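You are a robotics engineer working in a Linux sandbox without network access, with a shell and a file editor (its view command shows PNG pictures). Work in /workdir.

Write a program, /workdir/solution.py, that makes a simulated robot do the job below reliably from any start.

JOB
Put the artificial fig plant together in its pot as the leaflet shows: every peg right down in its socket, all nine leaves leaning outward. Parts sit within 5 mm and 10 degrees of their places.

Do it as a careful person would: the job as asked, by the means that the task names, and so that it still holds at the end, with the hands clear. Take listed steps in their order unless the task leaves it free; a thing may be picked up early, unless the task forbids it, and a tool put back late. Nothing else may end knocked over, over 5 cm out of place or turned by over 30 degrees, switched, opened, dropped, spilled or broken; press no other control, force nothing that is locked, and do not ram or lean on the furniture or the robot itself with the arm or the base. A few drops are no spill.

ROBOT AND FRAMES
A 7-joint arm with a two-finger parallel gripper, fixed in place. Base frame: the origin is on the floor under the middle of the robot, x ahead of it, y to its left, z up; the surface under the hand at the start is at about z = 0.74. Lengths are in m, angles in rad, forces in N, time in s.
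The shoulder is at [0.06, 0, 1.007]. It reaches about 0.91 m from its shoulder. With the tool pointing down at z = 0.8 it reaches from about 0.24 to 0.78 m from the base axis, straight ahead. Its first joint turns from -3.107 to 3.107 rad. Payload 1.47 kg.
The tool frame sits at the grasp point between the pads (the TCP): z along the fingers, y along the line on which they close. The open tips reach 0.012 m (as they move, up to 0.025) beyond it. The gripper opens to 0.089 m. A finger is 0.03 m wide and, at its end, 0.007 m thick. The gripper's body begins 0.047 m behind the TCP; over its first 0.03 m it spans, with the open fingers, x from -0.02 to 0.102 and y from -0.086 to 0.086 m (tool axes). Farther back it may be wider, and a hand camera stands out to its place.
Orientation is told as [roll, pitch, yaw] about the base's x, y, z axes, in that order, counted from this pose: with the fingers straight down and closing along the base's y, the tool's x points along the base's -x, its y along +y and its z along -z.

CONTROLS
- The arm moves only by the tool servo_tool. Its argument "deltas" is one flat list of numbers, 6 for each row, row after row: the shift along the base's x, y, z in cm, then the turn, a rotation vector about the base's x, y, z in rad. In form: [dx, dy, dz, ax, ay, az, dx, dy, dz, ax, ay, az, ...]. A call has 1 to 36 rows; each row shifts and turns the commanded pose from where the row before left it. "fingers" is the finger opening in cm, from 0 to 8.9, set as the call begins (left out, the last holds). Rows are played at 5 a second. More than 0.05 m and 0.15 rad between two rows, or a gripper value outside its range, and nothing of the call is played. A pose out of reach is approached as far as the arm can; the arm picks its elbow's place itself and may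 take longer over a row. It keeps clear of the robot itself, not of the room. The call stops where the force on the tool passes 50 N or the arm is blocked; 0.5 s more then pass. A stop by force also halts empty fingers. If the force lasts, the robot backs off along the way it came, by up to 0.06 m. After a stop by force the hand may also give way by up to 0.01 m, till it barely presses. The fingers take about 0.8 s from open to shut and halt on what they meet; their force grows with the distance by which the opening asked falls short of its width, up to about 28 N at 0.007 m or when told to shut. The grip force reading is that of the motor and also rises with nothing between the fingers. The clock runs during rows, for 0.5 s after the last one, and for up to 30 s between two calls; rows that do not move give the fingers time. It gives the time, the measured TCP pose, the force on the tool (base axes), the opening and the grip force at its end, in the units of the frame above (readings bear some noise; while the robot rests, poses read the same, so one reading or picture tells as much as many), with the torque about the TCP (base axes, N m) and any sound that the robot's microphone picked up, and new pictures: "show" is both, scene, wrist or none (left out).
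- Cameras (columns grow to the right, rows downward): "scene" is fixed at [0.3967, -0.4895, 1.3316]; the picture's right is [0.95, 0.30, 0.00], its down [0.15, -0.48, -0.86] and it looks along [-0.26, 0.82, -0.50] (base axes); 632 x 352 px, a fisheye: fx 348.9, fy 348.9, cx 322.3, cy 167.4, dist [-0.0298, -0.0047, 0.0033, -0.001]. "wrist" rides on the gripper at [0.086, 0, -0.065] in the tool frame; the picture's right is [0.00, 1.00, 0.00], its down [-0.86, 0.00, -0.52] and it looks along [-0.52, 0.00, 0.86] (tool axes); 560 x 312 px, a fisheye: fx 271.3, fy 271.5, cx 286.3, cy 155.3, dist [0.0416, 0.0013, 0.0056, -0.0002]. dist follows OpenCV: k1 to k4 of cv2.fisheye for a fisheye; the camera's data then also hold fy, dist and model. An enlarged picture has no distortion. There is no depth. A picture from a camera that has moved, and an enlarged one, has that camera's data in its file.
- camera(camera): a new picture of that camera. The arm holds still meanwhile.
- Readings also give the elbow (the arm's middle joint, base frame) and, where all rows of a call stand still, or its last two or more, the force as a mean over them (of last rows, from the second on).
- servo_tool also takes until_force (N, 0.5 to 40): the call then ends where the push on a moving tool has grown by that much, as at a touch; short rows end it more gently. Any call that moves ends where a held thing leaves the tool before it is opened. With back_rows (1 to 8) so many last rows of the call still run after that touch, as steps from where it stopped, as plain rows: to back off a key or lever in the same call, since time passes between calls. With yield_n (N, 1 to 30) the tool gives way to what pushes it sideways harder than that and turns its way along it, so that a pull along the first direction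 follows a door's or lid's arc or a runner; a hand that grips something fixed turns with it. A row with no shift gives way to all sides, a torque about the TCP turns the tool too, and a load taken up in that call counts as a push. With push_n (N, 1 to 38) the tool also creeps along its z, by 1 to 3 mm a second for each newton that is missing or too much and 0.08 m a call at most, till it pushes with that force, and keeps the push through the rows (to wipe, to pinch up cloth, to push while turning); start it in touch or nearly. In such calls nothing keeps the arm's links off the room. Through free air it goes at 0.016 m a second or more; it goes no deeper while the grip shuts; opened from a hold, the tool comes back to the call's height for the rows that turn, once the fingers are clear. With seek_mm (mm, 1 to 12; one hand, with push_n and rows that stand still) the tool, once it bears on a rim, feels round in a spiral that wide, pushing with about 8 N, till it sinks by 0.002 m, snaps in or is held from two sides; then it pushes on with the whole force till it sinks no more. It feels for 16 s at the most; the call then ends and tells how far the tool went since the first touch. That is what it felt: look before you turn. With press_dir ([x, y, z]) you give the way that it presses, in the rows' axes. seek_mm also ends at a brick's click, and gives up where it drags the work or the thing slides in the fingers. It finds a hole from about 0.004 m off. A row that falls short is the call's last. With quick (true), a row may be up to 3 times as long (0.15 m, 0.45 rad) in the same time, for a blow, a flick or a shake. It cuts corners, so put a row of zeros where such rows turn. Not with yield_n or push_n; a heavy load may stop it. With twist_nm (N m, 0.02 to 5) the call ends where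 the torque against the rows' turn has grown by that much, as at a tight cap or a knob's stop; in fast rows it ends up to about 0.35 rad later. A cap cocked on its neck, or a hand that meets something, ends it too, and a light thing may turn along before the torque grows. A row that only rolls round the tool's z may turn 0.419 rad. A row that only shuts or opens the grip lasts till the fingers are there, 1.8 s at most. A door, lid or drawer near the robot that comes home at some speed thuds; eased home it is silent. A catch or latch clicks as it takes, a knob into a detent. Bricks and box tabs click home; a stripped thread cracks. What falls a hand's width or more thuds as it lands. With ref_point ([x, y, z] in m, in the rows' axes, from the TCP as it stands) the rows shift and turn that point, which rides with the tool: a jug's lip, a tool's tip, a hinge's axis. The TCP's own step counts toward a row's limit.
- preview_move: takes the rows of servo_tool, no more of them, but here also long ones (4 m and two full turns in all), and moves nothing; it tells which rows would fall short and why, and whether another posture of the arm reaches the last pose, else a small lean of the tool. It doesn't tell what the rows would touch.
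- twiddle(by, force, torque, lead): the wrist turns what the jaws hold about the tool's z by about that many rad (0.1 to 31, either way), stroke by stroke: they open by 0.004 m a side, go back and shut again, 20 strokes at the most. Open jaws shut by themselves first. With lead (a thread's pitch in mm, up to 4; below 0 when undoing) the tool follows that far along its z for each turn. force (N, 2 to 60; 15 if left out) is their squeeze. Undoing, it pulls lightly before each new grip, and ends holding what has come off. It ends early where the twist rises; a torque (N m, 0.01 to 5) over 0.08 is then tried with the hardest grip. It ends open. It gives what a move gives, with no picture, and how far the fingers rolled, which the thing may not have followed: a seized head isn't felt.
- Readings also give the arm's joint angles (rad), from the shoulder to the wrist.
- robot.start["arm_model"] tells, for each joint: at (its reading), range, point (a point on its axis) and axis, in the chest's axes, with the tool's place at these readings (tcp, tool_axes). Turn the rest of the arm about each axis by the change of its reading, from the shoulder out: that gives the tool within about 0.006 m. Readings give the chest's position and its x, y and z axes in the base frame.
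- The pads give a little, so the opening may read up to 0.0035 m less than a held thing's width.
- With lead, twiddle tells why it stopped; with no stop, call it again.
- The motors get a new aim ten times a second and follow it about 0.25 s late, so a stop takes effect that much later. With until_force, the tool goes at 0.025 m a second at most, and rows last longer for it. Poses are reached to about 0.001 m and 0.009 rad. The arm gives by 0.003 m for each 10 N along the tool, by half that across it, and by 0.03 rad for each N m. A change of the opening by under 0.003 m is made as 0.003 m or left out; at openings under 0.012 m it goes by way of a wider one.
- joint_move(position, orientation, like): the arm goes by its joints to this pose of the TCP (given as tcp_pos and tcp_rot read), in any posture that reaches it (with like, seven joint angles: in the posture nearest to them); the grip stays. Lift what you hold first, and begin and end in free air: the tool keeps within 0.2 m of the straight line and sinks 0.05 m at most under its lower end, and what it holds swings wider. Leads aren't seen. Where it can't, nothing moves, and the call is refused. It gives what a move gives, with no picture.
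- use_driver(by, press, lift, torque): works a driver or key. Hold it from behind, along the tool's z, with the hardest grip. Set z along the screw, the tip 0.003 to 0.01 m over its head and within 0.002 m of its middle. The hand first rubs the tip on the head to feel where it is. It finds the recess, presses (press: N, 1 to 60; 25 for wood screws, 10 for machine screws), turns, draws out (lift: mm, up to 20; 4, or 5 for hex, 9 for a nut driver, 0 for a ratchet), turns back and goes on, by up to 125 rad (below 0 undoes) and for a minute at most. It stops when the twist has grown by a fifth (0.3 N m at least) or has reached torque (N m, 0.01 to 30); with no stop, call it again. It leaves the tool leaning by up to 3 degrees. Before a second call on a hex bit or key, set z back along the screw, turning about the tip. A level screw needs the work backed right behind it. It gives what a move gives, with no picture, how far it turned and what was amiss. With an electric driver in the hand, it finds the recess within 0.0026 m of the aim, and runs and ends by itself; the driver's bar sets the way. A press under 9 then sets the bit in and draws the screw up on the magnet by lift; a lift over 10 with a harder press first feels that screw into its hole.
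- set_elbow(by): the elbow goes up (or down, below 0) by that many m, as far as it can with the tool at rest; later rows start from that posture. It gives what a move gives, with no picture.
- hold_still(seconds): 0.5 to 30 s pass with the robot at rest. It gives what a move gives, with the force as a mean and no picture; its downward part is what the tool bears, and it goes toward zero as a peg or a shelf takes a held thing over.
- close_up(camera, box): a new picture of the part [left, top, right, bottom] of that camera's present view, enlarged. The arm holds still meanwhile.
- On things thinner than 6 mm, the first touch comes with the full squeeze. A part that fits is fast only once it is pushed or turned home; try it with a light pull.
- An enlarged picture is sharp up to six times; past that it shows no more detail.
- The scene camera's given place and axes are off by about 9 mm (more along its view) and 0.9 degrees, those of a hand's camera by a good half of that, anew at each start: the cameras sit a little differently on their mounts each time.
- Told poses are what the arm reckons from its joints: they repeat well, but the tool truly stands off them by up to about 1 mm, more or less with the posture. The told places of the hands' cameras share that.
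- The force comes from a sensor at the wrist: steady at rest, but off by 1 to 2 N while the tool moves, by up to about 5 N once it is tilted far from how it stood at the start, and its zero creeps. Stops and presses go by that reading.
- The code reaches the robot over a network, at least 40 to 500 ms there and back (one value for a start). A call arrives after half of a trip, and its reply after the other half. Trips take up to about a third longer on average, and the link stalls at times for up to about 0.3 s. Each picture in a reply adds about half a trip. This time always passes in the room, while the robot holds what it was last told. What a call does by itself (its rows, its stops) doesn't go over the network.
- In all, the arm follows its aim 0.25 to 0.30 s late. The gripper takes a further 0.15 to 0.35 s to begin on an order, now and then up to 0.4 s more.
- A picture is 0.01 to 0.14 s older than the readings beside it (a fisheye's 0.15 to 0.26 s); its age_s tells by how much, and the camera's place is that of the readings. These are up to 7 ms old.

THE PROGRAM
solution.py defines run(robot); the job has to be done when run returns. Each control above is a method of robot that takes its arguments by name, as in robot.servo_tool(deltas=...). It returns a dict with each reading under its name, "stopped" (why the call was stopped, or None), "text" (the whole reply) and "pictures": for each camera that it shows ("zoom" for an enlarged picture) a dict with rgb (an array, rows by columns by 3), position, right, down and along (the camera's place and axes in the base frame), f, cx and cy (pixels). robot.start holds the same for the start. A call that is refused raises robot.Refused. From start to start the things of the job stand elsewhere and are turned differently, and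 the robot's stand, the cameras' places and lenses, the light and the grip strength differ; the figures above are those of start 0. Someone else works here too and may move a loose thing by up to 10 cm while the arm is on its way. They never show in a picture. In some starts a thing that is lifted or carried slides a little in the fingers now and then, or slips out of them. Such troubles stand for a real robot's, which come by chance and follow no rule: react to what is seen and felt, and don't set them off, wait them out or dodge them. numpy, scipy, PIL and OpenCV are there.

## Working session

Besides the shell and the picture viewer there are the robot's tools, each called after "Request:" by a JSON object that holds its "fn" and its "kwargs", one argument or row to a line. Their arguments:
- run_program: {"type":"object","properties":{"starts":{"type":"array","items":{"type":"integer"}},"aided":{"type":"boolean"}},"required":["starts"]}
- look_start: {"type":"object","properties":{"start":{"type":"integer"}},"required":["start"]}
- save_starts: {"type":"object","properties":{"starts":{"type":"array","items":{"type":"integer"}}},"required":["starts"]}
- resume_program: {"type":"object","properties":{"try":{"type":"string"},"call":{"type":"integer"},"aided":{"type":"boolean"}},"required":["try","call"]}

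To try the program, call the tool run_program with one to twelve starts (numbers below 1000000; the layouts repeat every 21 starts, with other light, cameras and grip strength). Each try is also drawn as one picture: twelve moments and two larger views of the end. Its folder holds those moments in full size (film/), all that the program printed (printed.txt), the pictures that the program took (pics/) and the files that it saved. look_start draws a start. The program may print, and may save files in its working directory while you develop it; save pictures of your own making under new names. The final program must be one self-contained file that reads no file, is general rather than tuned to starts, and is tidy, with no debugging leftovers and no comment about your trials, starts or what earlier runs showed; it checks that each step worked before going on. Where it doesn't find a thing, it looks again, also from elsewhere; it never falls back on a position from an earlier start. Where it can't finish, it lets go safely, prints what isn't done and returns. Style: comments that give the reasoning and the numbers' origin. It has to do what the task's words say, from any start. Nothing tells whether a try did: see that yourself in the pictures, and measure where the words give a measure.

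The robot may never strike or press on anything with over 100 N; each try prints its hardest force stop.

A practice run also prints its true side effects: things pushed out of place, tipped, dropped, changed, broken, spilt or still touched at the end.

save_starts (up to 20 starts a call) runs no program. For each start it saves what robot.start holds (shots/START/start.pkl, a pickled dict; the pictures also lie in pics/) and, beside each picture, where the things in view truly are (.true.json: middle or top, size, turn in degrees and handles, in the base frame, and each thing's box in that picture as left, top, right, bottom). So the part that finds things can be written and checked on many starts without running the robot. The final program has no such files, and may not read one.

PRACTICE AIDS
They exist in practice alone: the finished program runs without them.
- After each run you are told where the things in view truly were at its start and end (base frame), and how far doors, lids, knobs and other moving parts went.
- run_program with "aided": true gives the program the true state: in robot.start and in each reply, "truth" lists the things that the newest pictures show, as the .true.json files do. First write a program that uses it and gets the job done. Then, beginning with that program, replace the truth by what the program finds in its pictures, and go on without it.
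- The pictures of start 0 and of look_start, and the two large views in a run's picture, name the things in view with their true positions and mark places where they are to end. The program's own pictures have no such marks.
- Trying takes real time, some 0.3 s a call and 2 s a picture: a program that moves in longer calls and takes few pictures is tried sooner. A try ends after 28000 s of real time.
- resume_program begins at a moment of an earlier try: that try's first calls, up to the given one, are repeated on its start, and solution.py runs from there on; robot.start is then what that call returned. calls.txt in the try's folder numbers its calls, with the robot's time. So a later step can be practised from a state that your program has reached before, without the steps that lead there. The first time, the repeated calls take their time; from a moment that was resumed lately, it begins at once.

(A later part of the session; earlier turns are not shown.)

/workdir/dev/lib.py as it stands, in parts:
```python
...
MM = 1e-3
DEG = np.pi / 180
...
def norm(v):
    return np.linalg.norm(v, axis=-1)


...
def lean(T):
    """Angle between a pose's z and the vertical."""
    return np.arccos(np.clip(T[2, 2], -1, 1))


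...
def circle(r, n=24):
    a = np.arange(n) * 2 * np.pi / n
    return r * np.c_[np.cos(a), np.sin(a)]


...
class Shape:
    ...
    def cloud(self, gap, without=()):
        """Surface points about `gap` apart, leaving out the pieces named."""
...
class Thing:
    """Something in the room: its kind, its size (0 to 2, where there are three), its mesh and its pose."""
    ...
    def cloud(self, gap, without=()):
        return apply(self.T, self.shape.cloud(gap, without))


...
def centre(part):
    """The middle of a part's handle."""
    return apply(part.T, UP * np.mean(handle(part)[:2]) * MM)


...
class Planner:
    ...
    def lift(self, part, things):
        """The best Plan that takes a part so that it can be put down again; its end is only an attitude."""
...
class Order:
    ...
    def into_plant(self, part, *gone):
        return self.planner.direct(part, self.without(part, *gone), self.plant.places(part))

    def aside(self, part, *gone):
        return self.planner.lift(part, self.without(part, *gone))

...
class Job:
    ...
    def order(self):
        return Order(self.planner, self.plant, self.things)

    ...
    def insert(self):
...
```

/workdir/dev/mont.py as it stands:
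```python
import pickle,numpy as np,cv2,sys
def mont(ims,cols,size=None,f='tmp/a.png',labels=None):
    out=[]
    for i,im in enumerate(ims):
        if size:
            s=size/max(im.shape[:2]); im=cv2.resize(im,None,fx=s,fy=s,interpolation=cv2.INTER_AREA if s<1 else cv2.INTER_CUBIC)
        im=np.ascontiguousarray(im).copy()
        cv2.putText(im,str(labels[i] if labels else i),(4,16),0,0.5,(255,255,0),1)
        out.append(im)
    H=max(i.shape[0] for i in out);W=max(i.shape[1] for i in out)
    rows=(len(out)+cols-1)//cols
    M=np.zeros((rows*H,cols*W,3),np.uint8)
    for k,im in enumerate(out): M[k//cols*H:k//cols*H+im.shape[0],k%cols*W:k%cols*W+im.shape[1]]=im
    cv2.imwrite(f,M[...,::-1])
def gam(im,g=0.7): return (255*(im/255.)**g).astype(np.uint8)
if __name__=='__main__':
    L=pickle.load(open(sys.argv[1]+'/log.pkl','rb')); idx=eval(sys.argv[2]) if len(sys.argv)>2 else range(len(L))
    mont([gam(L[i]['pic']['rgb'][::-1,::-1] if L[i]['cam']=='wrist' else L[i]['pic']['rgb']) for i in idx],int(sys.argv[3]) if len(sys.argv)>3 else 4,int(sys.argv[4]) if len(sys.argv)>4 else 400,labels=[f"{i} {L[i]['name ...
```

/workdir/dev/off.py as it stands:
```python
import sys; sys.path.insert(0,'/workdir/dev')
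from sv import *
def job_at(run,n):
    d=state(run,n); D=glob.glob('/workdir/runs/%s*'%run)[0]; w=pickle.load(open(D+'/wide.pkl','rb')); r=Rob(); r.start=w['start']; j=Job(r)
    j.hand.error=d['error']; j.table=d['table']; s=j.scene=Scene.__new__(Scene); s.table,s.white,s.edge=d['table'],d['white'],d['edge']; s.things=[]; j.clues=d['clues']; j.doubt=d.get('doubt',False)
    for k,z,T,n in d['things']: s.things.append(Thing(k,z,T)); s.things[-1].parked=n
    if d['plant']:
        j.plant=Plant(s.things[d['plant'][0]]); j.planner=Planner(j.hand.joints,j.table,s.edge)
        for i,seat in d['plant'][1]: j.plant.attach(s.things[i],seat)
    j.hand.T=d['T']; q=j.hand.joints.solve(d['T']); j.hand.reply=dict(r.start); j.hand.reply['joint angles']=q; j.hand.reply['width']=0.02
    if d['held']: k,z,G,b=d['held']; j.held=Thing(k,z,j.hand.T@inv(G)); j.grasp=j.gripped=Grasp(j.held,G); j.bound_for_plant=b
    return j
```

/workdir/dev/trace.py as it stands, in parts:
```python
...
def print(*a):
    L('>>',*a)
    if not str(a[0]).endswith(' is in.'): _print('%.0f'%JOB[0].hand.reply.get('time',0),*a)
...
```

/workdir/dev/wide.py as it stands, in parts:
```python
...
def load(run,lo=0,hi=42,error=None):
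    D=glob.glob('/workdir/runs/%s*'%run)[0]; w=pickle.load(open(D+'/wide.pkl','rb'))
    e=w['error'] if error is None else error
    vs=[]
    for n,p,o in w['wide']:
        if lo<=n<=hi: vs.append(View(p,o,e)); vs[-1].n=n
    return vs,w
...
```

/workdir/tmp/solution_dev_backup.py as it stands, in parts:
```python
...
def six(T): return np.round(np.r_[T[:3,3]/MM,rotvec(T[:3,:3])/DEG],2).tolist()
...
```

```bash
cd /workdir; cat tmp/top.py; cat dev/dry.py; cat src/a_geom.py | sed -n 1,407p
```

```text
import sys,pickle; sys.path.insert(0,'/workdir/dev')
exec(open('/workdir/dev/lib.py').read()); from mont import mont
COL=dict(leaf=(40,160,40),bud=(200,200,0),trunk=(120,60,10),gravel=(0,0,0),pot=(255,255,255),holder=(220,180,120),leaflet=(250,200,250))
def topview(things,hull,sc=330,extra=()):
    im=np.full((int(1.15*sc),int(2.0*sc),3),200,np.uint8)
    def px(X): return np.c_[(1.0-X[:,1])*sc,(1.0-X[:,0])*sc].round().astype(np.int32)
    cv2.fillConvexPoly(im,px(hull[:,0]*MM),(120,140,180))
    for t in sorted(things,key=lambda t:(t.kind!='holder',t.middle[2])):
        c=COL[t.kind]
        if t.kind=='leaf': c=((20,110,20),(40,170,40),(110,230,110))[t.size] if lean(t.T)<1.6 else (255,0,0)
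        u=px(t.cloud(2.5*MM)); u=u[(u>=0).all(1)&(u[:,0]<im.shape[1])&(u[:,1]<im.shape[0])]; im[u[:,1],u[:,0]]=c
        if t.kind=='leaf': cv2.circle(im,tuple(map(int,px(t.T[None,:3,3])[0])),2,(255,0,255) if lean(t.T)<0.3 else (0,0,0),-1)
    cv2.circle(im,tuple(map(int,px(np.zeros((1,3)))[0])),5,(255,0,0),-1)
    for r in (0.4,0.6,0.8): cv2.circle(im,tuple(map(int,px(np.zeros((1,3)))[0])),int(r*sc),(90,90,90),1)
    for X in extra: cv2.circle(im,tuple(map(int,px(np.array([X]))[0])),3,(255,128,0),-1)
    return im
def loadf(s):
    th,hull,err=pickle.load(open('/workdir/tmp/found%d.pkl'%s,'rb')); return [Thing(*t) for t in th],hull,err
if __name__=='__main__':
    S=eval(sys.argv[1]); mont([topview(*loadf(s)[:2]) for s in S],3,620,labels=[str(s) for s in S])
import sys,time,pickle,glob; sys.path.insert(0,'/workdir/dev')
sys.argv,ARG=sys.argv[:1],sys.argv[1:]; __name__='x'
exec(open('tmp/top.py').read())
SURV={int(f.split('start')[1].split('/')[0]):f for f in sorted(glob.glob('/workdir/runs/01[0-3]*/survey.pkl'))}
def desc(p):
    G=p.grasp.G; z=-G[:3,2]; y=G[:3,1]; psi=np.degrees(np.arctan2(-y[0],y[1])); zz=turn(z=-psi*DEG)[:3,:3]@z; beta=np.degrees(np.arctan2(-zz[0],zz[2]))
    return '%.1f(s%d p%d)'%(p.cost,round(psi),round(beta))
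def world(s):
    things,hull,err=loadf(s); J=Joints(pickle.load(open(SURV[s],'rb'))['start']); return things,hull,Planner(J,0.74,hull[:,0]*MM)
def dry(things,P):
    plant=Plant([t for t in things if t.kind=='pot'][0]); out=[]
    try:
      for kind,size in STEPS:
        for k in range(12):
            o=Order(P,plant,things); part,go=o.next(kind,size)
            if go:
                p=o.into_plant(part); seat=inv(plant.base(part).T)@p.end
                if p.cost>3: out.append(part.name[:1]+part.kind[0].upper()+desc(p))
                part.T=p.end@turn(y=DROOP*(part.kind=='leaf')); plant.attach(part,seat); break
            p=o.aside(part)
            E=P.parking(part,p.grasp,o.without(part),lambda E:o.later(part,E)); out.append('['+part.name[:1]+part.kind[0].upper()+(desc(p) if p.cost>5 else '')+']')
            if E is None: raise Setback('no parking')
            part.T=settled(part,E); part.parked+=1
    except Setback as e: out.append('FAIL '+str(e))
    return plant,out
if ARG:
  ims=[]
  for s in eval(ARG[0]):
    things,hull,P=world(s); t0=time.time(); plant,out=dry(things,P)
    print(s,'%.0fs'%(time.time()-t0),*out,flush=True)
    if len(ARG)>1:
        print([(t.name,t.T[:3,3].round(3),round(lean(t.T)/DEG),t.parked) for t in things if t not in plant.parts and t.kind=='leaf']); ims.append(topview(things,hull,sc=500))
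  if ims: mont(ims,2,950)
import collections
import contextlib
import copy
import functools
import itertools

import cv2
import numpy as np
from scipy import ndimage
from scipy.spatial import cKDTree
from scipy.spatial.transform import Rotation

MM = 1e-3
DEG = np.pi / 180
UP = np.array([0.0, 0.0, 1.0])
DOWN = np.diag([-1.0, 1.0, -1.0])  # the tool's axes at roll = pitch = yaw = 0


# ---------------------------------------------------------------- rigid motions (4 x 4 matrices, metres)

def pose(R=np.eye(3), p=(0, 0, 0)):
    T = np.eye(4)
    T[:3, :3], T[:3, 3] = R, p
    return T


def rot(vector):
    return cv2.Rodrigues(np.asarray(vector, float))[0]


def rotvec(R):
    return Rotation.from_matrix(R).as_rotvec()


def shift(x=0.0, y=0.0, z=0.0):
    return pose(p=(x, y, z))


def turn(x=0.0, y=0.0, z=0.0):
    return pose(rot((x, y, z)))


def twist(six):
    return pose(rot(six[3:]), six[:3])


def inv(T):
    return pose(T[:3, :3].T, -T[:3, :3].T @ T[:3, 3])


def apply(T, X):
    return X @ T[:3, :3].T + T[:3, 3]


def norm(v):
    return np.linalg.norm(v, axis=-1)


def unit(v):
    return v / (norm(v)[..., None] + 1e-18)


def wrap(angle):
    return (angle + np.pi) % (2 * np.pi) - np.pi


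def bearing(v):
    return np.arctan2(v[1], v[0])


def apart(A, B):
    """Distance and angle between two poses."""
    return norm(A[:3, 3] - B[:3, 3]), norm(rotvec(A[:3, :3] @ B[:3, :3].T))


def lean(T):
    """Angle between a pose's z and the vertical."""
    return np.arccos(np.clip(T[2, 2], -1, 1))


# ---------------------------------------------------------------- meshes (built in millimetres)
# A piece is a grid of points: rings one after another (closed), or an open sheet.

def circle(r, n=24):
    a = np.arange(n) * 2 * np.pi / n
    return r * np.c_[np.cos(a), np.sin(a)]


def polygon(corners, n=24):
    c = np.array(corners, float)
    f = np.arange(n // len(c))[:, None] / (n // len(c))
    return np.concatenate([a + (b - a) * f for a, b in zip(c, np.roll(c, -1, 0))])


def oblong(a, b, n=24):
    return np.roll(polygon([(a / 2, b / 2), (-a / 2, b / 2), (-a / 2, -b / 2), (a / 2, -b / 2)], n), n // 8, 0)


def loft(rings, T=np.eye(4)):
    return apply(T, np.array([np.c_[xy, np.full(len(xy), z)] for xy, z in rings])), True


def lathe(profile, n=24):
    return loft([(circle(max(r, 0.01), n), z) for r, z in profile])


def prism(xy, z0, z1, T=np.eye(4)):
    middle = xy.mean(0) + (xy - xy.mean(0)) * 0.001
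    return loft([(middle, z0), (xy, z0), (xy, z1), (middle, z1)], T)


def block(x0, x1, y0, y1, z0, z1):
    return prism(np.array([(x0, y0), (x1, y0), (x1, y1), (x0, y1)], float), z0, z1)


def tube(path, n=12):
    """A round bar along points (x, z, radius) of the xz plane."""
    path = np.array(path, float)
    c = circle(1, n)
    rings = [np.c_[x + r * c[:, 0] * tz, r * c[:, 1], z - r * c[:, 0] * tx]
             for (x, z, r), (tx, tz) in zip(path, unit(np.gradient(path[:, :2], axis=0)))]
    ends = [g.mean(0) + (g - g.mean(0)) * 0.01 for g in (rings[0], rings[-1])]
    return np.array(ends[:1] + rings + ends[1:]), True


class Shape:
    """A mesh that can tell its outline as seen from any point, and give points spread over its surface."""

    def __init__(self, pieces):
        tris, edges, normals, tri_piece, edge_piece = [], [], [], [], []
        for k, (G, closed) in enumerate(pieces):
            G = (np.concatenate([G, G[:, :1]], 1) if closed else G) * MM
            a, b, c, d = G[:-1, :-1], G[:-1, 1:], G[1:, 1:], G[1:, :-1]
            tris += [np.stack([a, b, c], 2).reshape(-1, 3, 3), np.stack([a, c, d], 2).reshape(-1, 3, 3)]
            tri_piece += [k] * (2 * len(tris[-1]))
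            n = unit(np.cross(c - a, d - b))
            rows = np.concatenate([n[:1] * 0, n, n[:1] * 0])
            cols = np.concatenate([n[:, -1:], n] if closed else [n[:, :1] * 0, n, n[:, :1] * 0], 1)
            m = cols.shape[1] - 1
            for A, B, n1, n2 in ((G[:, :-1], G[:, 1:], rows[:-1], rows[1:]),
                                 (G[:-1, :m], G[1:, :m], cols[:, :-1], cols[:, 1:])):
                edges.append(np.stack([A, B], 2).reshape(-1, 2, 3))
                normals.append(np.stack([n1, n2], 2).reshape(-1, 2, 3))
                edge_piece += [k] * len(edges[-1])
        self.tris, self.edges, self.normals = map(np.concatenate, (tris, edges, normals))
        self.tri_piece, self.edge_piece = np.array(tri_piece), np.array(edge_piece)
        sheet = np.array([not closed for _, closed in pieces])
        self.two_sided = sheet[self.tri_piece]
        self.tri_normal = np.cross(self.tris[:, 1] - self.tris[:, 0], self.tris[:, 2] - self.tris[:, 0])
        border = (norm(self.normals) == 0).any(1)
        self.rim = border & sheet[self.edge_piece]
        self.crease = ((self.normals[:, 0] * self.normals[:, 1]).sum(1) < 0.6) & ~border & ~sheet[self.edge_piece]
        self.usable = np.ones(len(self.edges), bool)
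        self.corners = np.unique(self.tris.reshape(-1, 3).round(5), axis=0)
        self.middle = (self.corners.min(0) + self.corners.max(0)) / 2
        self.radius = norm(self.corners - self.middle).max()
        self.clouds = {}

    def facing(self, eye):
        return self.tris[(((eye - self.tris[:, 0]) * self.tri_normal).sum(1) > 1e-10) | self.two_sided]

    def outline(self, eye, count):
        """Evenly spaced points on silhouettes and creases: places, directions, silhouette or not, piece."""
        side = np.einsum('ijk,ik->ij', self.normals, eye - self.edges.mean(1))
        silhouette = (side[:, 0] * side[:, 1] < 0) | self.rim
        i = np.flatnonzero((silhouette | self.crease & (side > 0).any(1)) & self.usable)
        step = self.edges[i, 1] - self.edges[i, 0]
        ends = np.cumsum(norm(step))
        t = (np.arange(count) + 0.5) * ends[-1] / count
        j = np.searchsorted(ends, t)
        along = unit(step[j])
        return self.edges[i[j], 1] - along * (ends[j] - t)[:, None], along, silhouette[i[j]], self.edge_piece[i[j]]

    def cloud(self, gap, without=()):
        """Surface points about `gap` apart, leaving out the pieces named."""
        if (gap, without) not in self.clouds:
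            tris = self.tris[~np.isin(self.tri_piece, without)]
            cuts = np.ceil(norm(tris - np.roll(tris, 1, 1)).max(1) / gap).astype(int) + 1
            points = []
            for n in np.unique(cuts):
                share = np.array([(i, j, n - i - j) for i in range(n + 1) for j in range(n + 1 - i)]) / n
                points.append((share @ tris[cuts == n]).reshape(-1, 3))
            self.clouds[gap, without] = thinned(np.concatenate(points), gap)
        return self.clouds[gap, without]


def thinned(X, gap):
    cell = np.round(X / gap).astype(np.int64)
    return X[np.unique((cell[:, 0] * 8192 + cell[:, 1]) * 8192 + cell[:, 2], return_index=True)[1]]


# ---------------------------------------------------------------- the kit
# Sizes in mm, measured by fitting these meshes to enlarged pictures from several sides. A part's origin is the
# shoulder over its peg and z is the peg's axis; x points to a corner of a three-sided key, or to a leaf's blade.

SIZES = ('large', 'medium', 'small')
LENGTHS = ('long', 'medium', 'short')
POT_RIM, POT_FLOOR, POT_BOSS = 87.5, 72.0, 88.5
TRUNK_HEIGHT = (64.5, 56.0, 47.45)
TRUNK_RADIUS = (10.38, 9.65, 8.94)
CUP_RADIUS = (35.0, 30.0, 25.0)  # how far the three leaf cups stand from the trunk's axis
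CUP_BEARING = (60, 0, 60)        # the keys make the tiers alternate
CUP_BELOW_TOP = 16.0
TRUNK_PEG, LEAF_PEG, BUD_PEG = 19.4, 14.9, 17.0
COLLAR_RADIUS, COLLAR_HEIGHT = 6.15, 13.95
DROOP = 4 * DEG                  # a leaf's weight tips it by this much in its socket
PLATE, RAIL = 5.0, 26.0          # heights of a stem holder's floor and of its two rails


def cups(k):
    """Where the three leaves sit on trunk k, in its axes (metres)."""
    return [turn(z=(CUP_BEARING[k] + 120 * j) * DEG) @ shift(CUP_RADIUS[k] * MM, 0, (TRUNK_HEIGHT[k] - CUP_BELOW_TOP) * MM)
            for j in range(3)]


def top(k):
    """The three ways in which the next piece sits on trunk k, or on the pot's boss for k = -1."""
    return [turn(z=120 * j * DEG) @ shift(z=(TRUNK_HEIGHT[k] if k >= 0 else POT_BOSS) * MM) for j in range(3)]


def trunk_shape(k):
    """Pieces: body, peg, then cup and branch three times."""
    H, r = TRUNK_HEIGHT[k], TRUNK_RADIUS[k]
    hole = (polygon(circle(8.68, 3)), polygon(circle(7.38, 3)), circle(4.1))[k]
    flat, corner = ((4.76, 7.04), (4.18, 6.13), (3.56, 5.25))[k]
    half = (2 * flat - corner) / np.sqrt(3)
    key = np.concatenate([np.array([[corner, -half], [corner, half]]) @ rot(UP * 120 * j * DEG)[:2, :2].T
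                          for j in range(3)])
    pieces = [loft([(circle(0.01), 0), (circle(r - 0.9), 0), (circle(r - 0.3), 0.6), (circle(r), H - 0.6),
                    (circle(r - 0.6), H), (hole, H), (hole, H - 20), (hole * 0.001, H - 20)]),
              loft([(key * 0.001, -TRUNK_PEG), (key * 0.84, -TRUNK_PEG), (key, 1.2 - TRUNK_PEG), (key, 0)])]
    z, slot = H - CUP_BELOW_TOP, oblong(8.2, 5.2)
    cup = loft([(circle(0.01), z - 21.1), (circle(6.2), z - 21.1), (circle(7.42), z - 15.6), (circle(7.42), z - 0.6),
                (circle(6.82), z), (slot, z), (slot, z - 15), (slot * 0.001, z - 15)], shift(CUP_RADIUS[k]))
    branch = tube([(6, (12.3, 5.4, 5.2)[k], 3.77), (CUP_RADIUS[k] - 2, (28, 19.5, 10.9)[k], 3.77)])
    for j in range(3):
        T = turn(z=(CUP_BEARING[k] + 120 * j) * DEG)
        pieces += [(apply(T, cup[0]), True), (apply(T, branch[0]), True)]
    return Shape(pieces)


def blade_grid(k):
    """Right edge, midrib and left edge of a blade at 17 stations. The midrib's slope falls evenly along it."""
    first, last, length, width = ((43.3, 12.9, 118, 76.3), (55.2, 25.1, 93.9, 60.8), (65.3, 35.45, 69.9, 45.3))[k]
    s = np.array([0, 3, 8, 14, 21, 28, 35, 43, 51, 59, 67, 75, 82, 89, 94, 98, 100]) / 100
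    half = np.array([41, 287, 492, 581, 649, 640, 636, 722, 838, 924, 981, 979, 882, 755, 536, 310, 57]) * width / 2000
    curl = np.array([3, 61, 122, 129, 104, 98, 132, 175, 153, 132, 191, 236, 177, 106, 78, 49, 10]) * width / 2000
    slope = (first + (last - first) * s) * DEG
    t = np.c_[np.cos(slope), np.sin(slope)]
    rib = (9.78, 25.88) + np.r_[[[0, 0]], np.cumsum((t[1:] + t[:-1]) / 2 * np.diff(s)[:, None], 0)] * length
    edge = rib + np.c_[-t[:, 1], t[:, 0]] * curl[:, None]
    return np.stack([np.c_[xz[:, 0], side * half, xz[:, 1]] for side, xz in ((-1, edge), (0, rib), (1, edge))], 1)


def leaf_shape(k):
    """Pieces: collar, peg, stalk, blade."""
    blade, peg = blade_grid(k), oblong(8, 5, 8)
    end = blade[2, 1]
    return Shape([lathe([(0, 0), (COLLAR_RADIUS, 0), (COLLAR_RADIUS, COLLAR_HEIGHT), (2.92, 18.06), (0, 18.06)]),
                  loft([(peg * 0.001, -LEAF_PEG), (oblong(6, 3.76, 8), -LEAF_PEG), (peg, 1.32 - LEAF_PEG), (peg, 0)]),
                  tube([(0.26, 17.6, 2.54), (1.09, 20.63, 2.45), (3.05, 22.2, 2.35), (9.81, 25.91, 1.91),
                        (end[0] + 0.5, end[2] - 1.3, 1.45)]),
                  (blade, False)])


def bud_shape():
    """Pieces: collar with bud, peg."""
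    return Shape([lathe([(0, 0), (6.5, 0), (6.5, 12.4), (5, 15.4), (5.63, 18), (6.96, 22), (7.35, 26), (7.11, 31),
                         (5.93, 37), (4.05, 44), (1.98, 50), (0.3, 54.6)]),
                  lathe([(0, -BUD_PEG), (3.2, -BUD_PEG), (3.9, 1 - BUD_PEG), (3.9, 0)])])


def pot_shape():
    """Pieces: pot, boss. The origin is on the table."""
    hole = polygon(circle(9.79, 3))
    return Shape([lathe([(0, 0), (42.7, 0), (52.07, POT_RIM - 1), (51.07, POT_RIM), (48.46, POT_RIM),
                         (48, POT_RIM - 1), (47, POT_FLOOR), (1, POT_FLOOR)], 48),
                  loft([(circle(11.93), POT_FLOOR), (circle(11.93), POT_BOSS - 1.1), (circle(10.83), POT_BOSS),
                        (hole, POT_BOSS), (hole, POT_BOSS - 17), (hole * 0.001, POT_BOSS - 17)])])


def gravel_shape():
    """Pieces: collar, disc. The origin is on its underside."""
    return Shape([lathe([(17.05, 6), (17.05, 15.64), (12.67, 15.64), (12.67, 0)], 32),
                  lathe([(12.67, 0), (45.3, 0), (45.3, 6), (17.05, 6)], 48)])


def holder_shape():
    """x points from the near rail to the far one."""
    return Shape([block(-90, 90, -120, 120, 0, PLATE), block(-90, -56, -120, 120, PLATE, RAIL),
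                  block(33, 67, -120, 120, PLATE, RAIL)])


def leaflet_shape():
    """Pieces: a sheet that faces -x and leans back by 30 degrees, and the room taken by its prop."""
    shape = Shape([(np.array([[(x, -210, 2), (x, 210, 2)], [(57, -210, 265), (57, 210, 265)]], float), False)
                   for x in (-95, 96)])
    shape.usable = shape.edge_piece == 0
    return shape


# ---------------------------------------------------------------- the hand (mm, tool axes; measured in the same way)

def finger_shape():
    """Pad, plate and rib of the finger on the +y side; the origin is the middle of its tip's inner edge."""
    def slab(half, z0, z1, r, y0, y1):
        arc = circle(r, 12)[:4]
        side = np.r_[arc[::-1] * (1, -1) + (half - r, z0 + r), arc + (half - r, z1 - r)]
        return prism(np.r_[side, side[::-1] * (-1, 1)], -y1, -y0, turn(x=np.pi / 2))

    shape = Shape([slab(14.7, -38.7, -1.35, 2.8, 0, 2.05), slab(15.95, -40, 0, 3.95, 2.05, 7),
                   block(-7.9, 7.9, 7, 13, -40, -10.3)])
    shape.usable = (shape.edge_piece == 0) | (shape.edges[:, :, 2].max(1) > -30 * MM)  # the rest runs into the links
    return shape


def tip_reach(opening):
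    """How far the tips stand beyond the TCP: the fingers swing on links 55 mm long."""
    return (np.sqrt(55 ** 2 - (opening / 2 / MM - 8.94) ** 2) - 29.67) * MM


@functools.lru_cache(maxsize=64)
def hand_boxes(opening):
    """The hand's +y half as boxes: middles, half sizes, the rounding of the edges along y, and a margin."""
    h, t = opening / 2 / MM, tip_reach(opening) / MM
    boxes = np.array([(-14.7, 14.7, h, h + 4, t - 39, t - 1.3, 2.8, 0),                              # pad
                      (-16, 16, h + 2, h + 7, t - 45, t, 4, 0), (-8, 8, h + 7, h + 13, t - 45, t - 10, 0, 0),
                      (-15, 15, h + 2, h + 17, -70, t - 39, 0, 3), (-9, 9, h, h + 33, -80, t - 50, 0, 3),  # links
                      (-7, 7, h, min(h + 53, 87), -85, t - 58, 0, 3),
                      (-20, 25, -51, 51, -80, -46, 0, 5), (-30, 33, -51, 51, -120, -80, 0, 6),       # body
                      (-45, 45, -53, 53, -260, -120, 0, 8), (-58, 0, -18, 18, -117, -79, 0, 6),
                      (74, 110, -13, 13, -97, -61, 12, 6),                                           # camera
                      (30, 65, -6, 6, -130, -96, 0, 6), (60, 95, -6, 6, -112, -78, 0, 6)]) * MM
    low, high = boxes[:, 0:6:2], boxes[:, 1:6:2]
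    return (low + high) / 2, (high - low) / 2 - boxes[:, 6:7] * (1, 0, 1), boxes[:, 6], boxes[:, 7]


@functools.lru_cache(maxsize=64)
def links_shape(opening):
    """The links behind the fingers and the body, roughly: they hide most of a held leaf's blade."""
    middle, half = (part[3:7] / MM for part in hand_boxes(opening)[:2])
    return Shape([block(*np.c_[m * (1, side, 1) - h, m * (1, side, 1) + h].ravel())
                  for m, h in zip(middle, half + (2, 0, 2)) for side in (1, -1)])


def hand_gap(X, opening, most):
    """How far the nearest of some points (tool axes) is from the hand and its margins, up to `most`."""
    x, y, z = X.T
    keep = (z < 0.026 + most) & (np.abs(y) < 0.095 + most) & (np.abs(x - 0.026) < 0.09 + most)
    middle, half, rounding, margin = hand_boxes(opening)
    x, y, z = (np.abs(np.float32(v) - np.float32(middle[:, k, None])) - np.float32(half[:, k, None])
               for k, v in enumerate((x[keep], np.abs(y[keep]), z[keep])))
    near = np.nonzero(np.maximum(np.maximum(x, y), z) < np.float32(most + rounding + margin)[:, None])
    x, y, z = x[near], y[near], z[near]
    d = np.hypot(np.maximum(x, 0), np.maximum(z, 0)) + np.minimum(np.maximum(x, z), 0) - rounding[near[0]]
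    d = np.hypot(np.maximum(d, 0), np.maximum(y, 0)) + np.minimum(np.maximum(d, y), 0)
    return np.min(d - margin[near[0]], initial=most)


def hand_bottom(T, opening):
    """The height of the lowest point of the hand and its margins, for one pose of the tool or many."""
    middle, half, rounding, margin = hand_boxes(opening)
    x, y, z = (T[..., 2, k, None] for k in range(3))
    low = middle[:, 0] * x + middle[:, 2] * z - half[:, 0] * abs(x) - half[:, 2] * abs(z) \
        - (middle[:, 1] + half[:, 1]) * abs(y) - rounding * np.hypot(x, z) - margin
    return T[..., 2, 3] + low.min(-1)


FINGER = finger_shape()


class Thing:
    """Something in the room: its kind, its size (0 to 2, where there are three), its mesh and its pose."""
    BUILD = dict(pot=pot_shape, gravel=gravel_shape, trunk=trunk_shape, leaf=leaf_shape, bud=bud_shape,
                 holder=holder_shape, leaflet=leaflet_shape)
    shapes = {}

    def __init__(self, kind, size=None, T=None):
        if (kind, size) not in self.shapes:
            self.shapes[kind, size] = self.BUILD[kind](*(() if size is None else (size,)))
        self.kind, self.size, self.T = kind, size, T
        self.parked = 0  # how often it has been set aside
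        self.base = self.seat = None  # the thing that takes its peg, and its place in that thing's axes

    @property
    def shape(self):
        return self.shapes[self.kind, self.size]

    @property
    def name(self):
        if self.size is None:
            return 'gravel bed' if self.kind == 'gravel' else self.kind
        return '%s %s' % ((SIZES if self.kind == 'leaf' else LENGTHS)[self.size], self.kind)

    @property
    def middle(self):
        return apply(self.T, self.shape.middle)

    @property
    def place(self):
        return self.base.T @ self.seat

    def at(self, T):
        return Thing(self.kind, self.size, T)

    def cloud(self, gap, without=()):
        return apply(self.T, self.shape.cloud(gap, without))
```

```bash
cd /workdir; ls runs/023_start49/state* runs/023_start55/state* | tr '\n' ' ' | sed 's/runs.023_start//g'; cat > tmp/t3.py <<'E'
import sys,time; sys.path.insert(0,'/workdir/dev')
from off import *
from mont import mont
COL=dict(leaf=(40,160,40),bud=(200,200,0),trunk=(120,60,10),gravel=(0,0,0),pot=(255,255,255),holder=(220,180,120),leaflet=(250,200,250))
def local(things,c,sc=1500,W=420,extra=None):
    im=np.full((W,W,3),(120,140,180),np.uint8)
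    P=np.concatenate([np.c_[t.cloud(1*MM if t.kind in('leaf','bud','trunk') else 2.5*MM),np.tile(COL[t.kind],(len(t.cloud(1*MM if t.kind in('leaf','bud','trunk') else 2.5*MM)),1))] for t in things if norm(t.middle-c)<0.45])
    P=P[np.argsort(P[:,2])]
    u=np.c_[W/2-(P[:,1]-c[1])*sc,W/2-(P[:,0]-c[0])*sc].round().astype(int)
    for (x,y),p in zip(u,P):
        if 0<=x<W and 0<=y<W: im[max(y-1,0):y+2,max(x-1,0):x+2]=np.clip(p[3:]*(0.55+min(p[2]-0.74,0.06)*12),0,255)
    if extra is not None:
        for X in extra: cv2.circle(im,(int(W/2-(X[1]-c[1])*sc),int(W/2-(X[0]-c[0])*sc)),3,(255,0,0),-1)
    return im
def last(run): return max(int(f.split('_')[-1][:-4]) for f in glob.glob('/workdir/runs/%s*/state_*.pkl'%run))
if __name__=='__main__':
  ims=[]
  for run in ('023_start49','023_start55'):
    j=job_at(run,last(run)); o=j.order()
    for t in o.loose:
        if t.kind=='leaf':
            print(run,t.name,t.T[:3,3].round(3),six(t.T)[3:] if 0 else round(lean(t.T)/DEG),t.parked,o.into_plant(t),o.aside(t),'without plant',o.aside(t,*j.plant.parts),'alone',j.planner.lift(t,[]))
            ims.append(local(j.things,t.middle,extra=[centre(t)]))
  th,hull,err=pickle.load(open('tmp/found33.pkl','rb')); th=[Thing(*t) for t in th]
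  for t in th:
    if t.name=='medium leaf': print(t.T[:3,3].round(3),round(lean(t.T)/DEG)); ims.append(local(th,t.middle,extra=[centre(t)]))
  mont(ims,3,420)
E
python tmp/t3.py | cut -c1-200 | sed 's/part=<[^>]*>//g;s/grasp=<[^>]*>//g'
```

```text
49/state_281.pkl 49/state_296.pkl 49/state_329.pkl 49/state_355.pkl 49/state_382.pkl 49/state_413.pkl 49/state_438.pkl 49/state_465.pkl 49/state_495.pkl 49/state_524.pkl 49/state_558.pkl 49/state_588.pkl 49/state_616.pkl 49/state_646.pkl 49/state_673.pkl 55/state_191.pkl 55/state_204.pkl 55/state_223.pkl 55/state_238.pkl 55/state_265.pkl 55/state_297.pkl 55/state_319.pkl 55/state_341.pkl 55/state_370.pkl 55/state_393.pkl 55/state_420.pkl 55/state_442.pkl 55/state_481.pkl 55/state_508.pkl 55/state_535.pkl 55/state_570.pkl 55/state_596.pkl 55/state_627.pkl 55/state_653.pkl 55/state_673.pkl 55/state_692.pkl 55/state_719.pkl 55/state_741.pkl 55/state_751.pkl 55/state_787.pkl 55/state_799.pkl 55/state_827.pkl 023_start49 small leaf [ 0.458 -0.131  0.752] 125 0 None None without plant None alone Plan(cost=np.float64(6.839929860308347), , grasp=<lib.Grasp object at 0x
       [ 0.        ,  1.        ,  0.        ,  0.        ],
       [-0.8660254 ,  0.        , -0.5       ,  0.82658644],
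       [ 0.        ,  0.        ,  0.        ,  1.        ]]))
023_start55 small leaf [0.331 0.601 0.751] 123 0 None None without plant None alone None
[ 0.557 -0.238  0.751] 53
[ 0.609 -0.562  0.75 ] 52
[ 0.534 -0.324  0.756] 54
```

View /workdir/tmp/a.png

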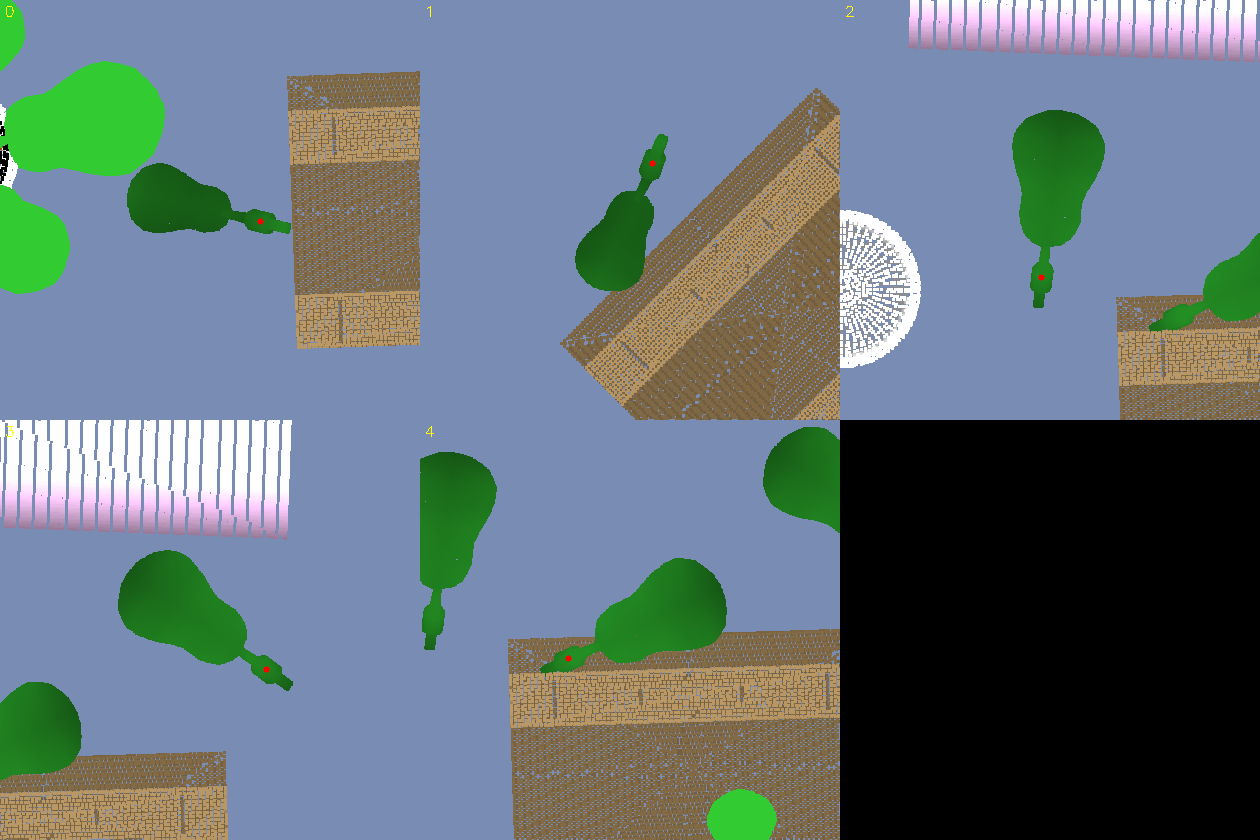

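```bash
cd /workdir; cat src/e_find.py; cat dev/ed.py
```

```text
# ---------------------------------------------------------------- finding things
# Each picture is sorted into colour classes, and the pictures are cast back into a grid over the table. A thing
# shows there as a patch of its own shape; its mesh is slid over the grid, and the best places are then checked
# against the edges in the pictures.

COLOUR = dict(leaf='green', bud='green', trunk='brown', gravel='black', pot='pale', holder='wood', leaflet='pale')
PARTS = ('gravel', 'trunk', 'leaf', 'bud')
LYING = (41, 52, 62)  # degrees by which the three leaves lean when they rest on peg and blade; from their meshes


def bluish(rgb):
    """The table top is the only blue thing of any size."""
    r, g, b = np.moveaxis(rgb.astype(float), -1, 0)
    return (b > 1.08 * r) & (g < 1.05 * b) & (b > 40)


def classes(view, white):
    """How well each pixel fits each class, from 0 to 1. Colours count relative to the table's (`white`), which
    takes out the camera's cast; the bounds lie half way between the values measured on the things."""
    r, g, b = np.moveaxis(np.log((cv2.GaussianBlur(view.rgb.astype(np.float32), (0, 0), 0.8) + 2) / white), -1, 0)
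    warm, green, bright = r - b, g - (r + b) / 2, np.float32((r + g + b) / 3)
    spot = cv2.morphologyEx(bright, cv2.MORPH_BLACKHAT, cv2.getStructuringElement(cv2.MORPH_ELLIPSE, (15, 15)))

    def over(value, bound, soft):
        return np.clip((value - bound) / (2 * soft) + 0.5, 0, 1)

    leafy, woody = over(green, 0.2, 0.08), over(warm, 0.55, 0.1)
    grey = over(warm, 0.17, 0.07) * (1 - woody) * (1 - leafy)
    return dict(green=leafy, table=1 - over(warm, 0.17, 0.07), wood=woody * (1 - leafy),
                brown=over(warm, 0.45, 0.1) * (1 - leafy) * over(-bright, 0.5, 0.35),
                black=grey * over(-bright, 0.75, 0.15), pale=grey * over(bright, -0.65, 0.15),
                hole=cv2.dilate(over(spot, 0.6, 0.25), np.ones((3, 3))) * (1 - leafy))


class Grid:
    """For each cell over a stretch of table and each class, the share of the views that see that class there.
    The pixels of the fingers and of things already known do not count."""

    def __init__(self, views, white, names, known, low, high, cell, table):
        self.low, self.cell, self.table = np.asarray(low, float), cell, table
        self.count = nx, ny, nz = np.ceil((high - self.low) / cell).astype(int)
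        ground = self.low[:2] + cell * np.stack(np.meshgrid(np.arange(nx), np.arange(ny)), -1)
        sums = np.zeros((nz, ny, nx, len(names) + 1), np.float32)
        for view in views:
            eye, found = view.T[:3, 3], classes(view, white)
            image = np.stack([found[name] for name in names] + [np.ones(view.rgb.shape[:2])], -1).astype(np.float32)
            image[view.handed() | view.covered(known)] = 0
            u = view.project(np.dstack([ground, np.full((ny, nx), table)])).astype(np.float32)
            near = (1 / (((ground - eye[:2]) ** 2).sum(2) + (eye[2] - table) ** 2)).astype(np.float32)
            flat = cv2.remap(image, u[..., 0], u[..., 1], cv2.INTER_LINEAR) * near[..., None] ** 1.5
            cx, cy = (eye[:2] - self.low[:2]) / cell
            for k, z in enumerate(self.low[2] + cell * np.arange(nz)):
                s = (eye[2] - z) / (eye[2] - table)  # a higher layer is the table's picture shrunk towards the eye
                if s > 0.15:
                    sums[k] += cv2.warpAffine(flat, np.array([[s, 0, cx - s * cx], [0, s, cy - s * cy]]), (nx, ny))
        # A view from 0.4 m weighs 16. The 6 keeps what only one view shows from counting in full.
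        self.share = {name: sums[..., k] / (sums[..., -1] + 6) for k, name in enumerate(names)}

    def places(self, cells):
        """The x and y of cells given as rows and columns."""
        return self.low[:2] + self.cell * np.asarray(cells)[:, ::-1]

    def score(self, poses, name, points, weights):
        X = (points @ poses[:, :3, :3].transpose(0, 2, 1) + poses[:, None, :3, 3] - self.low) / self.cell
        return ndimage.map_coordinates(self.share[name], X.T[::-1], order=1).T @ weights


def attitudes(thing):
    """The ways in which a thing may rest: its tilt, and heights (mm) of its lowest point above the table."""
    if thing.kind == 'leaf':  # in a holder; on peg and blade, maybe across a rail; on its back
        tilts = [LYING[thing.size] + d for d in (-14, 0, 14)] + [-140, -122]
        return [(turn(y=DROOP), [RAIL - LEAF_PEG])] + [
            (turn(x=roll * DEG) @ turn(y=tilt * DEG), [0, 12, RAIL]) for tilt in tilts for roll in (-22, 0, 22)]
    if thing.kind == 'trunk':  # on its peg; on two cups with peg or top; on its top
        between_cups = turn(z=-(CUP_BEARING[thing.size] + 60) * DEG)
        return [(turn(y=tilt * DEG) @ between_cups, [0, 6, RAIL]) for tilt in (0, 65, 85, 128, 180)]
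    if thing.kind == 'bud':
        return [(np.eye(4), [0, RAIL - BUD_PEG]), (turn(y=88 * DEG), [0, 8, RAIL])]
    return [(np.eye(4), [0, 8, RAIL] if thing.kind == 'gravel' else [0])]


def stencil(thing, tilt, gap, count):
    """A class, with points (in the thing's axes) that should show it and points `gap` beside them that should
    not. The first weigh 1 in all and the others -1."""
    name, dense = COLOUR[thing.kind], apply(tilt, thing.shape.cloud(gap / 2))
    if thing.kind == 'leaflet':  # it hides what is behind it, so only its footprint stands out
        dense = dense * (1, 1, 0)
    if thing.kind == 'trunk' and lean(tilt) < 0.1:  # a trunk hardly shows against a holder, but its sockets do
        name, gap, dense = 'hole', 1.3 * gap, apply(tilt, np.array([S[:3, 3] for S in cups(thing.size) + top(thing.size)[:1]]))
    random = np.random.default_rng(0)
    inside = dense[random.permutation(len(dense))[:count]]
    beside = (dense[:, None] + np.c_[circle(gap, 6), np.zeros(6)]).reshape(-1, 3)
    squeeze = (1, 1, 0.4)  # the views are from above, so they tell heights less well
    beside = thinned(beside[cKDTree(dense * squeeze).query(beside * squeeze)[0] > 0.7 * gap], gap / 2)
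    beside = beside[random.permutation(len(beside))[:count]]
    return (name, apply(inv(tilt), np.r_[inside, beside]),
            np.r_[np.full(len(inside), 1 / len(inside)), np.full(len(beside), -1 / len(beside))])


def guesses(grid, thing):
    """Poses at which a thing's shape shows in a grid, as things with a score."""
    gap, (nx, ny, _) = 1.8 * grid.cell, grid.count
    whole = dict(pot=1, gravel=1).get(thing.kind, 360)
    turns = np.arange(0, whole, 15 if thing.kind in ('leaf', 'bud') else 7.5) * DEG
    found = []
    for tilt, heights in attitudes(thing):
        name, points, weights = stencil(thing, tilt, gap, 70)
        share, stride = grid.share[name], 1 if name == 'hole' else 2
        cells = np.argwhere(ndimage.maximum_filter(share.max(0), 3)[::stride, ::stride] > 0.4) * stride
        centred = tilt @ pose(p=-points[weights > 0].mean(0))
        floor = grid.table - apply(centred, thing.shape.corners)[:, 2].min()
        tries = [shift(z=floor + height * MM) @ turn(z=a) @ centred for height in heights for a in turns]
        steps = [np.round((apply(T, points) - UP * grid.low[2]) / grid.cell).astype(int) @ (1, nx, nx * ny) for T in tries]
        scores = np.array([share.take((cells @ (nx, 1))[:, None] + step, mode='clip') @ weights for step in steps])
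        for k, i in zip(*np.unravel_index(np.argsort(-scores, axis=None)[:400], scores.shape)):
            if scores[k, i] > 0.12:
                found.append((scores[k, i], shift(*grid.places(cells[i:i + 1])[0]) @ tries[k], tilt))
    kept, middles = [], np.zeros((0, 3))
    for score, T, tilt in sorted(found, key=lambda f: -f[0]):  # the best four unlike ones in each neighbourhood
        guess = thing.at(T)
        near = np.flatnonzero(norm(middles - guess.middle) < 5 * gap)
        if len(kept) < 48 and len(near) < 4 and not any(alike(guess, kept[k], 2.5 * gap) for k in near):
            guess.tilt = tilt
            kept, middles = kept + [guess], np.r_[middles, [guess.middle]]
    random = np.random.default_rng(0)
    for guess in kept:  # each is shaken into place by ever smaller random steps
        marks = stencil(thing, guess.tilt, gap, 160)
        free = np.array([1, 1, 1, 1, 1, 1] if lean(guess.tilt) > 0.1 else [1, 1, 0.3 * (thing.kind in PARTS), 0, 0, 1])
        for size in np.geomspace(1, 0.15, 14):
            steps = random.normal(size=(24, 6)) * free * size * grid.cell
            steps[0] = 0
            poses = np.tile(guess.T, (len(steps), 1, 1))
            R = Rotation.from_rotvec(steps[:, 3:] * 1.5 / thing.shape.radius).as_matrix()
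            poses[:, :3, :3] = R @ guess.T[:3, :3]
            poses[:, :3, 3] = guess.middle + steps[:, :3] + R @ (guess.T[:3, 3] - guess.middle)
            scores = grid.score(poses, *marks)
            guess.T, guess.score = poses[scores.argmax()], scores.max()
    return kept


def alike(a, b, within):
    """Whether two things are of one kind and lie in nearly the same way, allowing for their symmetry."""
    if a.name != b.name or norm(a.middle - b.middle) > within:
        return False
    order = dict(trunk=3, pot=24, gravel=24, bud=24).get(a.kind, 1)
    R = a.T[:3, :3].T @ b.T[:3, :3]
    spin = wrap(order * np.arctan2(R[1, 0] - R[0, 1], R[0, 0] + R[1, 1])) / order
    return np.hypot(np.arccos(np.clip(R[2, 2], -1, 1)), spin) * a.shape.radius < within


def shared(a, b, within):
    """The share of a's surface that lies near b's."""
    if norm(a.middle - b.middle) > a.shape.radius + b.shape.radius:
        return 0.0
    return (cKDTree(b.cloud(7 * MM)).query(a.cloud(7 * MM))[0] < within).mean()


def in_sight(thing, view, mask):
    """The share of a thing that a view shows outside a mask."""
    X = thing.cloud(max(7 * MM, thing.shape.radius / 10))
    u = view.project(X)
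    u = u[view.shows(u)].astype(int)
    return (~mask[u[:, 1], u[:, 0]]).sum() / len(X)


def best_views(thing, views, count):
    """The views that show most of a thing, and largest."""
    worth = np.array([in_sight(thing, view, view.handed()) / norm(thing.middle - view.T[:3, 3]) for view in views])
    return [views[k] for k in np.argsort(-worth)[:count] if worth[k] > 0.3 * worth.max()]


def settle(thing, views, others, reach, **how):
    """Fits a loose thing that may be about `reach` from where it is thought to be."""
    d = reach / 2 / MM
    a = min(d * MM / thing.shape.radius * 1.5 / DEG, 8)
    level = thing.kind not in PARTS
    tip = 0.2 if level else min(a, 2) if lean(thing.T) < 0.1 else a
    return fit(thing, views, others, [d, d, min(d, 2) if level else d, tip, tip, a], reach, **how)


def recognise(grid, views, wanted, known, enough):
    """Finds as many as it can of the wanted things (kinds and sizes, one entry for each), best first."""
    wanted, found = list(wanted), []
    pool = [g for kind, size in dict.fromkeys(wanted) for g in guesses(grid, Thing(kind, size))]
    pool = [g for g in sorted(pool, key=lambda g: -g.score) if g.score > 0.15]
    for _ in range(len(wanted) + 6):
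        pool = [g for g in pool if (g.kind, g.size) in wanted]
        if not pool:
            break
        rivals = pool[:1]
        for g in pool[1:]:
            if len(rivals) < 5 and g.score > 0.6 * pool[0].score and shared(g, pool[0], 3 * grid.cell) > 0.4:
                if not any(alike(g, r, 2 * grid.cell) for r in rivals):
                    rivals.append(g)
        pool = [g for g in pool if not any(alike(g, r, 2 * grid.cell) for r in rivals)]
        for g in rivals:
            chosen = best_views(g, views, 4)
            g.agreement = settle(g, chosen, known + found, 2 * grid.cell, starts=16, count=200) if chosen else 0
            # An outline may also fit by slipping onto a thing found before, or onto a smaller copy in front of it.
            twins = [t for t in known + found if COLOUR[t.kind] == COLOUR[g.kind] and t.kind != 'leaflet'
                     and norm(t.middle - g.middle) < 0.15]
            if twins and sum(in_sight(g, v, v.covered(twins)) - 0.3 * in_sight(g, v, v.handed()) for v in chosen) < 0:
                g.agreement = 0
        best = max(rivals, key=lambda g: g.agreement + 0.3 * g.score)
        if best.agreement > enough:
            wanted.remove((best.kind, best.size))
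            found.append(best)
            pool = [g for g in pool if shared(g, best, 3 * grid.cell) < 0.5]
    return found


class Scene:
    """The table and the things known on it."""

    def __init__(self, views, table):
        self.things, self.table = [], table
        pixels = np.concatenate([view.rgb[::4, ::4].reshape(-1, 3) for view in views])
        self.white = np.median(pixels[bluish(pixels)], 0).astype(np.float32) + 2
        grid = Grid(views, self.white, ['table'], [], (-1.25, -1.25, table), (1.25, 1.25, table + MM), 0.01, table)
        patches = ndimage.label(ndimage.binary_opening(grid.share['table'][0] > 0.4, iterations=2))[0]
        areas = np.bincount(patches.ravel()) * (np.arange(patches.max() + 1) > 0)
        # The things on it may cut the top into patches; stray blue elsewhere is small or far from the largest.
        near = np.unique(patches[ndimage.distance_transform_edt(patches != areas.argmax()) < 0.25 / grid.cell])
        top = grid.places(np.argwhere(np.isin(patches, near[areas[near] * grid.cell ** 2 > 0.012])))
        self.edge = cv2.convexHull(top.astype(np.float32))[:, 0].astype(float)

    def inside(self, place):
        """How far a point lies within the table's edge."""
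        return cv2.pointPolygonTest(self.edge.astype(np.float32), (float(place[0]), float(place[1])), True)

    def find(self, views, wanted, around=None):
        """Adds and returns those of the wanted things that the views show, on all the table or round a point."""
        wanted, low, high = list(wanted), self.edge.min(0) - 0.06, self.edge.max(0) + 0.06
        count = len(self.things)
        if around is not None:
            low, high = np.maximum(low, around[:2] - 0.32), np.minimum(high, around[:2] + 0.32)

        def take(grid, kinds, enough):
            for thing in recognise(grid, views, [w for w in wanted if w[0] in kinds], self.things, enough):
                wanted.remove((thing.kind, thing.size))
                self.things.append(thing)

        if any(kind not in PARTS for kind, _ in wanted):
            grid = Grid(views, self.white, ['wood', 'pale'], self.things, np.r_[low, self.table],
                        np.r_[high, self.table + 0.28], 0.01, self.table)
            on_table = np.zeros(grid.count[1::-1], np.uint8)  # the floor is wood as well
            cv2.fillConvexPoly(on_table, ((self.edge - low) / grid.cell).round().astype(np.int32), 1)
            for share in grid.share.values():
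                share *= ndimage.binary_dilation(on_table, iterations=4)
            for kind, enough in (('pot', 0.45), ('holder', 0.4), ('leaflet', 0.7)):
                take(grid, [kind], enough)
        # What is found in one round is masked in the next, which brings out what it half hid.
        for enough in (0.75, 0.62, 0.55):
            if any(kind in PARTS for kind, _ in wanted):
                grid = Grid(views, self.white, ['green', 'brown', 'black', 'hole'],
                            [t for t in self.things if t.kind != 'holder'], np.r_[low, self.table - 0.016],
                            np.r_[high, self.table + 0.13], 0.004, self.table)
                take(grid, ['leaf', 'bud'], enough)
                take(grid, ['gravel'], enough)
                take(grid, ['trunk'], enough - 0.12)  # brown on wood has weak edges
        return self.things[count:]

    def without(self, things):
        scene = copy.copy(self)
        scene.things = [t for t in self.things if t not in things]
        return scene

    def gone(self, thing, view):
        """Whether a fisheye picture shows that a thing is no longer where it was."""
        if in_sight(thing, view, view.handed()) < 0.6:
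            return False
        trial = thing.at(thing.T)
        agrees = settle(trial, [view], [t for t in self.things if t is not thing], 4 * MM, starts=8, count=200)
        return agrees < 0.4 and sum(t.silhouette.sum() for t in trial.traces) > 50
A='src/a_geom.py';B='src/b_sight.py';C='src/c_arm.py';D='src/d_room.py';E_='src/e_find.py';F='src/f_plan.py';G='src/g_plant.py';H='src/h_job.py'
def sub(f,a,b):
    s=open(f).read(); assert s.count(a)==1,(f,s.count(a),a); open(f,'w').write(s.replace(a,b))
```

```bash
cd /workdir; cp -r src src_bak_023; python - <<'E'
import json,glob,collections
c=collections.defaultdict(list)
for f in glob.glob('runs/02[13]*/log.txt'):
    for l in open(f):
        if 'truth' in l and 'plastic leaf' in l and ' #1 ' in l[:14] or ('truth' in l and 'plastic leaf' in l and float(l.split()[0])<100):
            w=l.split(); t=float(w[-1])
            if t>95: c[w[3]].append((t,w[-2]))
for k,v in c.items(): print(k,sorted(set(v)))
exec(open('dev/lib.py').read())
for k in range(3):
    s=Thing('leaf',k).shape; from scipy.spatial import ConvexHull
    P=s.corners[:,[0,2]]; h=ConvexHull(P)
    for (a,b),eq in zip(h.simplices,h.equations):
        if norm(P[a]-P[b])>0.02: print(k,P[a]/MM,P[b]/MM,'tilt %.1f'%(np.arctan2(eq[0],-eq[1])/DEG))
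E
```

```text
small [(125.0, '0.754]')]
0 [  3.  -14.9] [112.64  80.8 ] tilt 41.1
0 [81.26 80.77] [46.97 61.95] tilt -151.2
0 [19.11 40.57] [46.97 61.95] tilt -142.5
0 [13.74 35.73] [-1.  21.9] tilt -136.8
1 [  3.  -14.9] [80.72 85.73] tilt 52.3
1 [56.31 80.45] [32.78 60.1 ] tilt -139.1
1 [-1.  21.9] [32.78 60.1 ] tilt -131.5
2 [  4.   -13.58] [53.85 79.11] tilt 61.7
2 [36.68 71.99] [22.14 53.97] tilt -128.9
2 [-1.  21.9] [22.14 53.97] tilt -125.8
```

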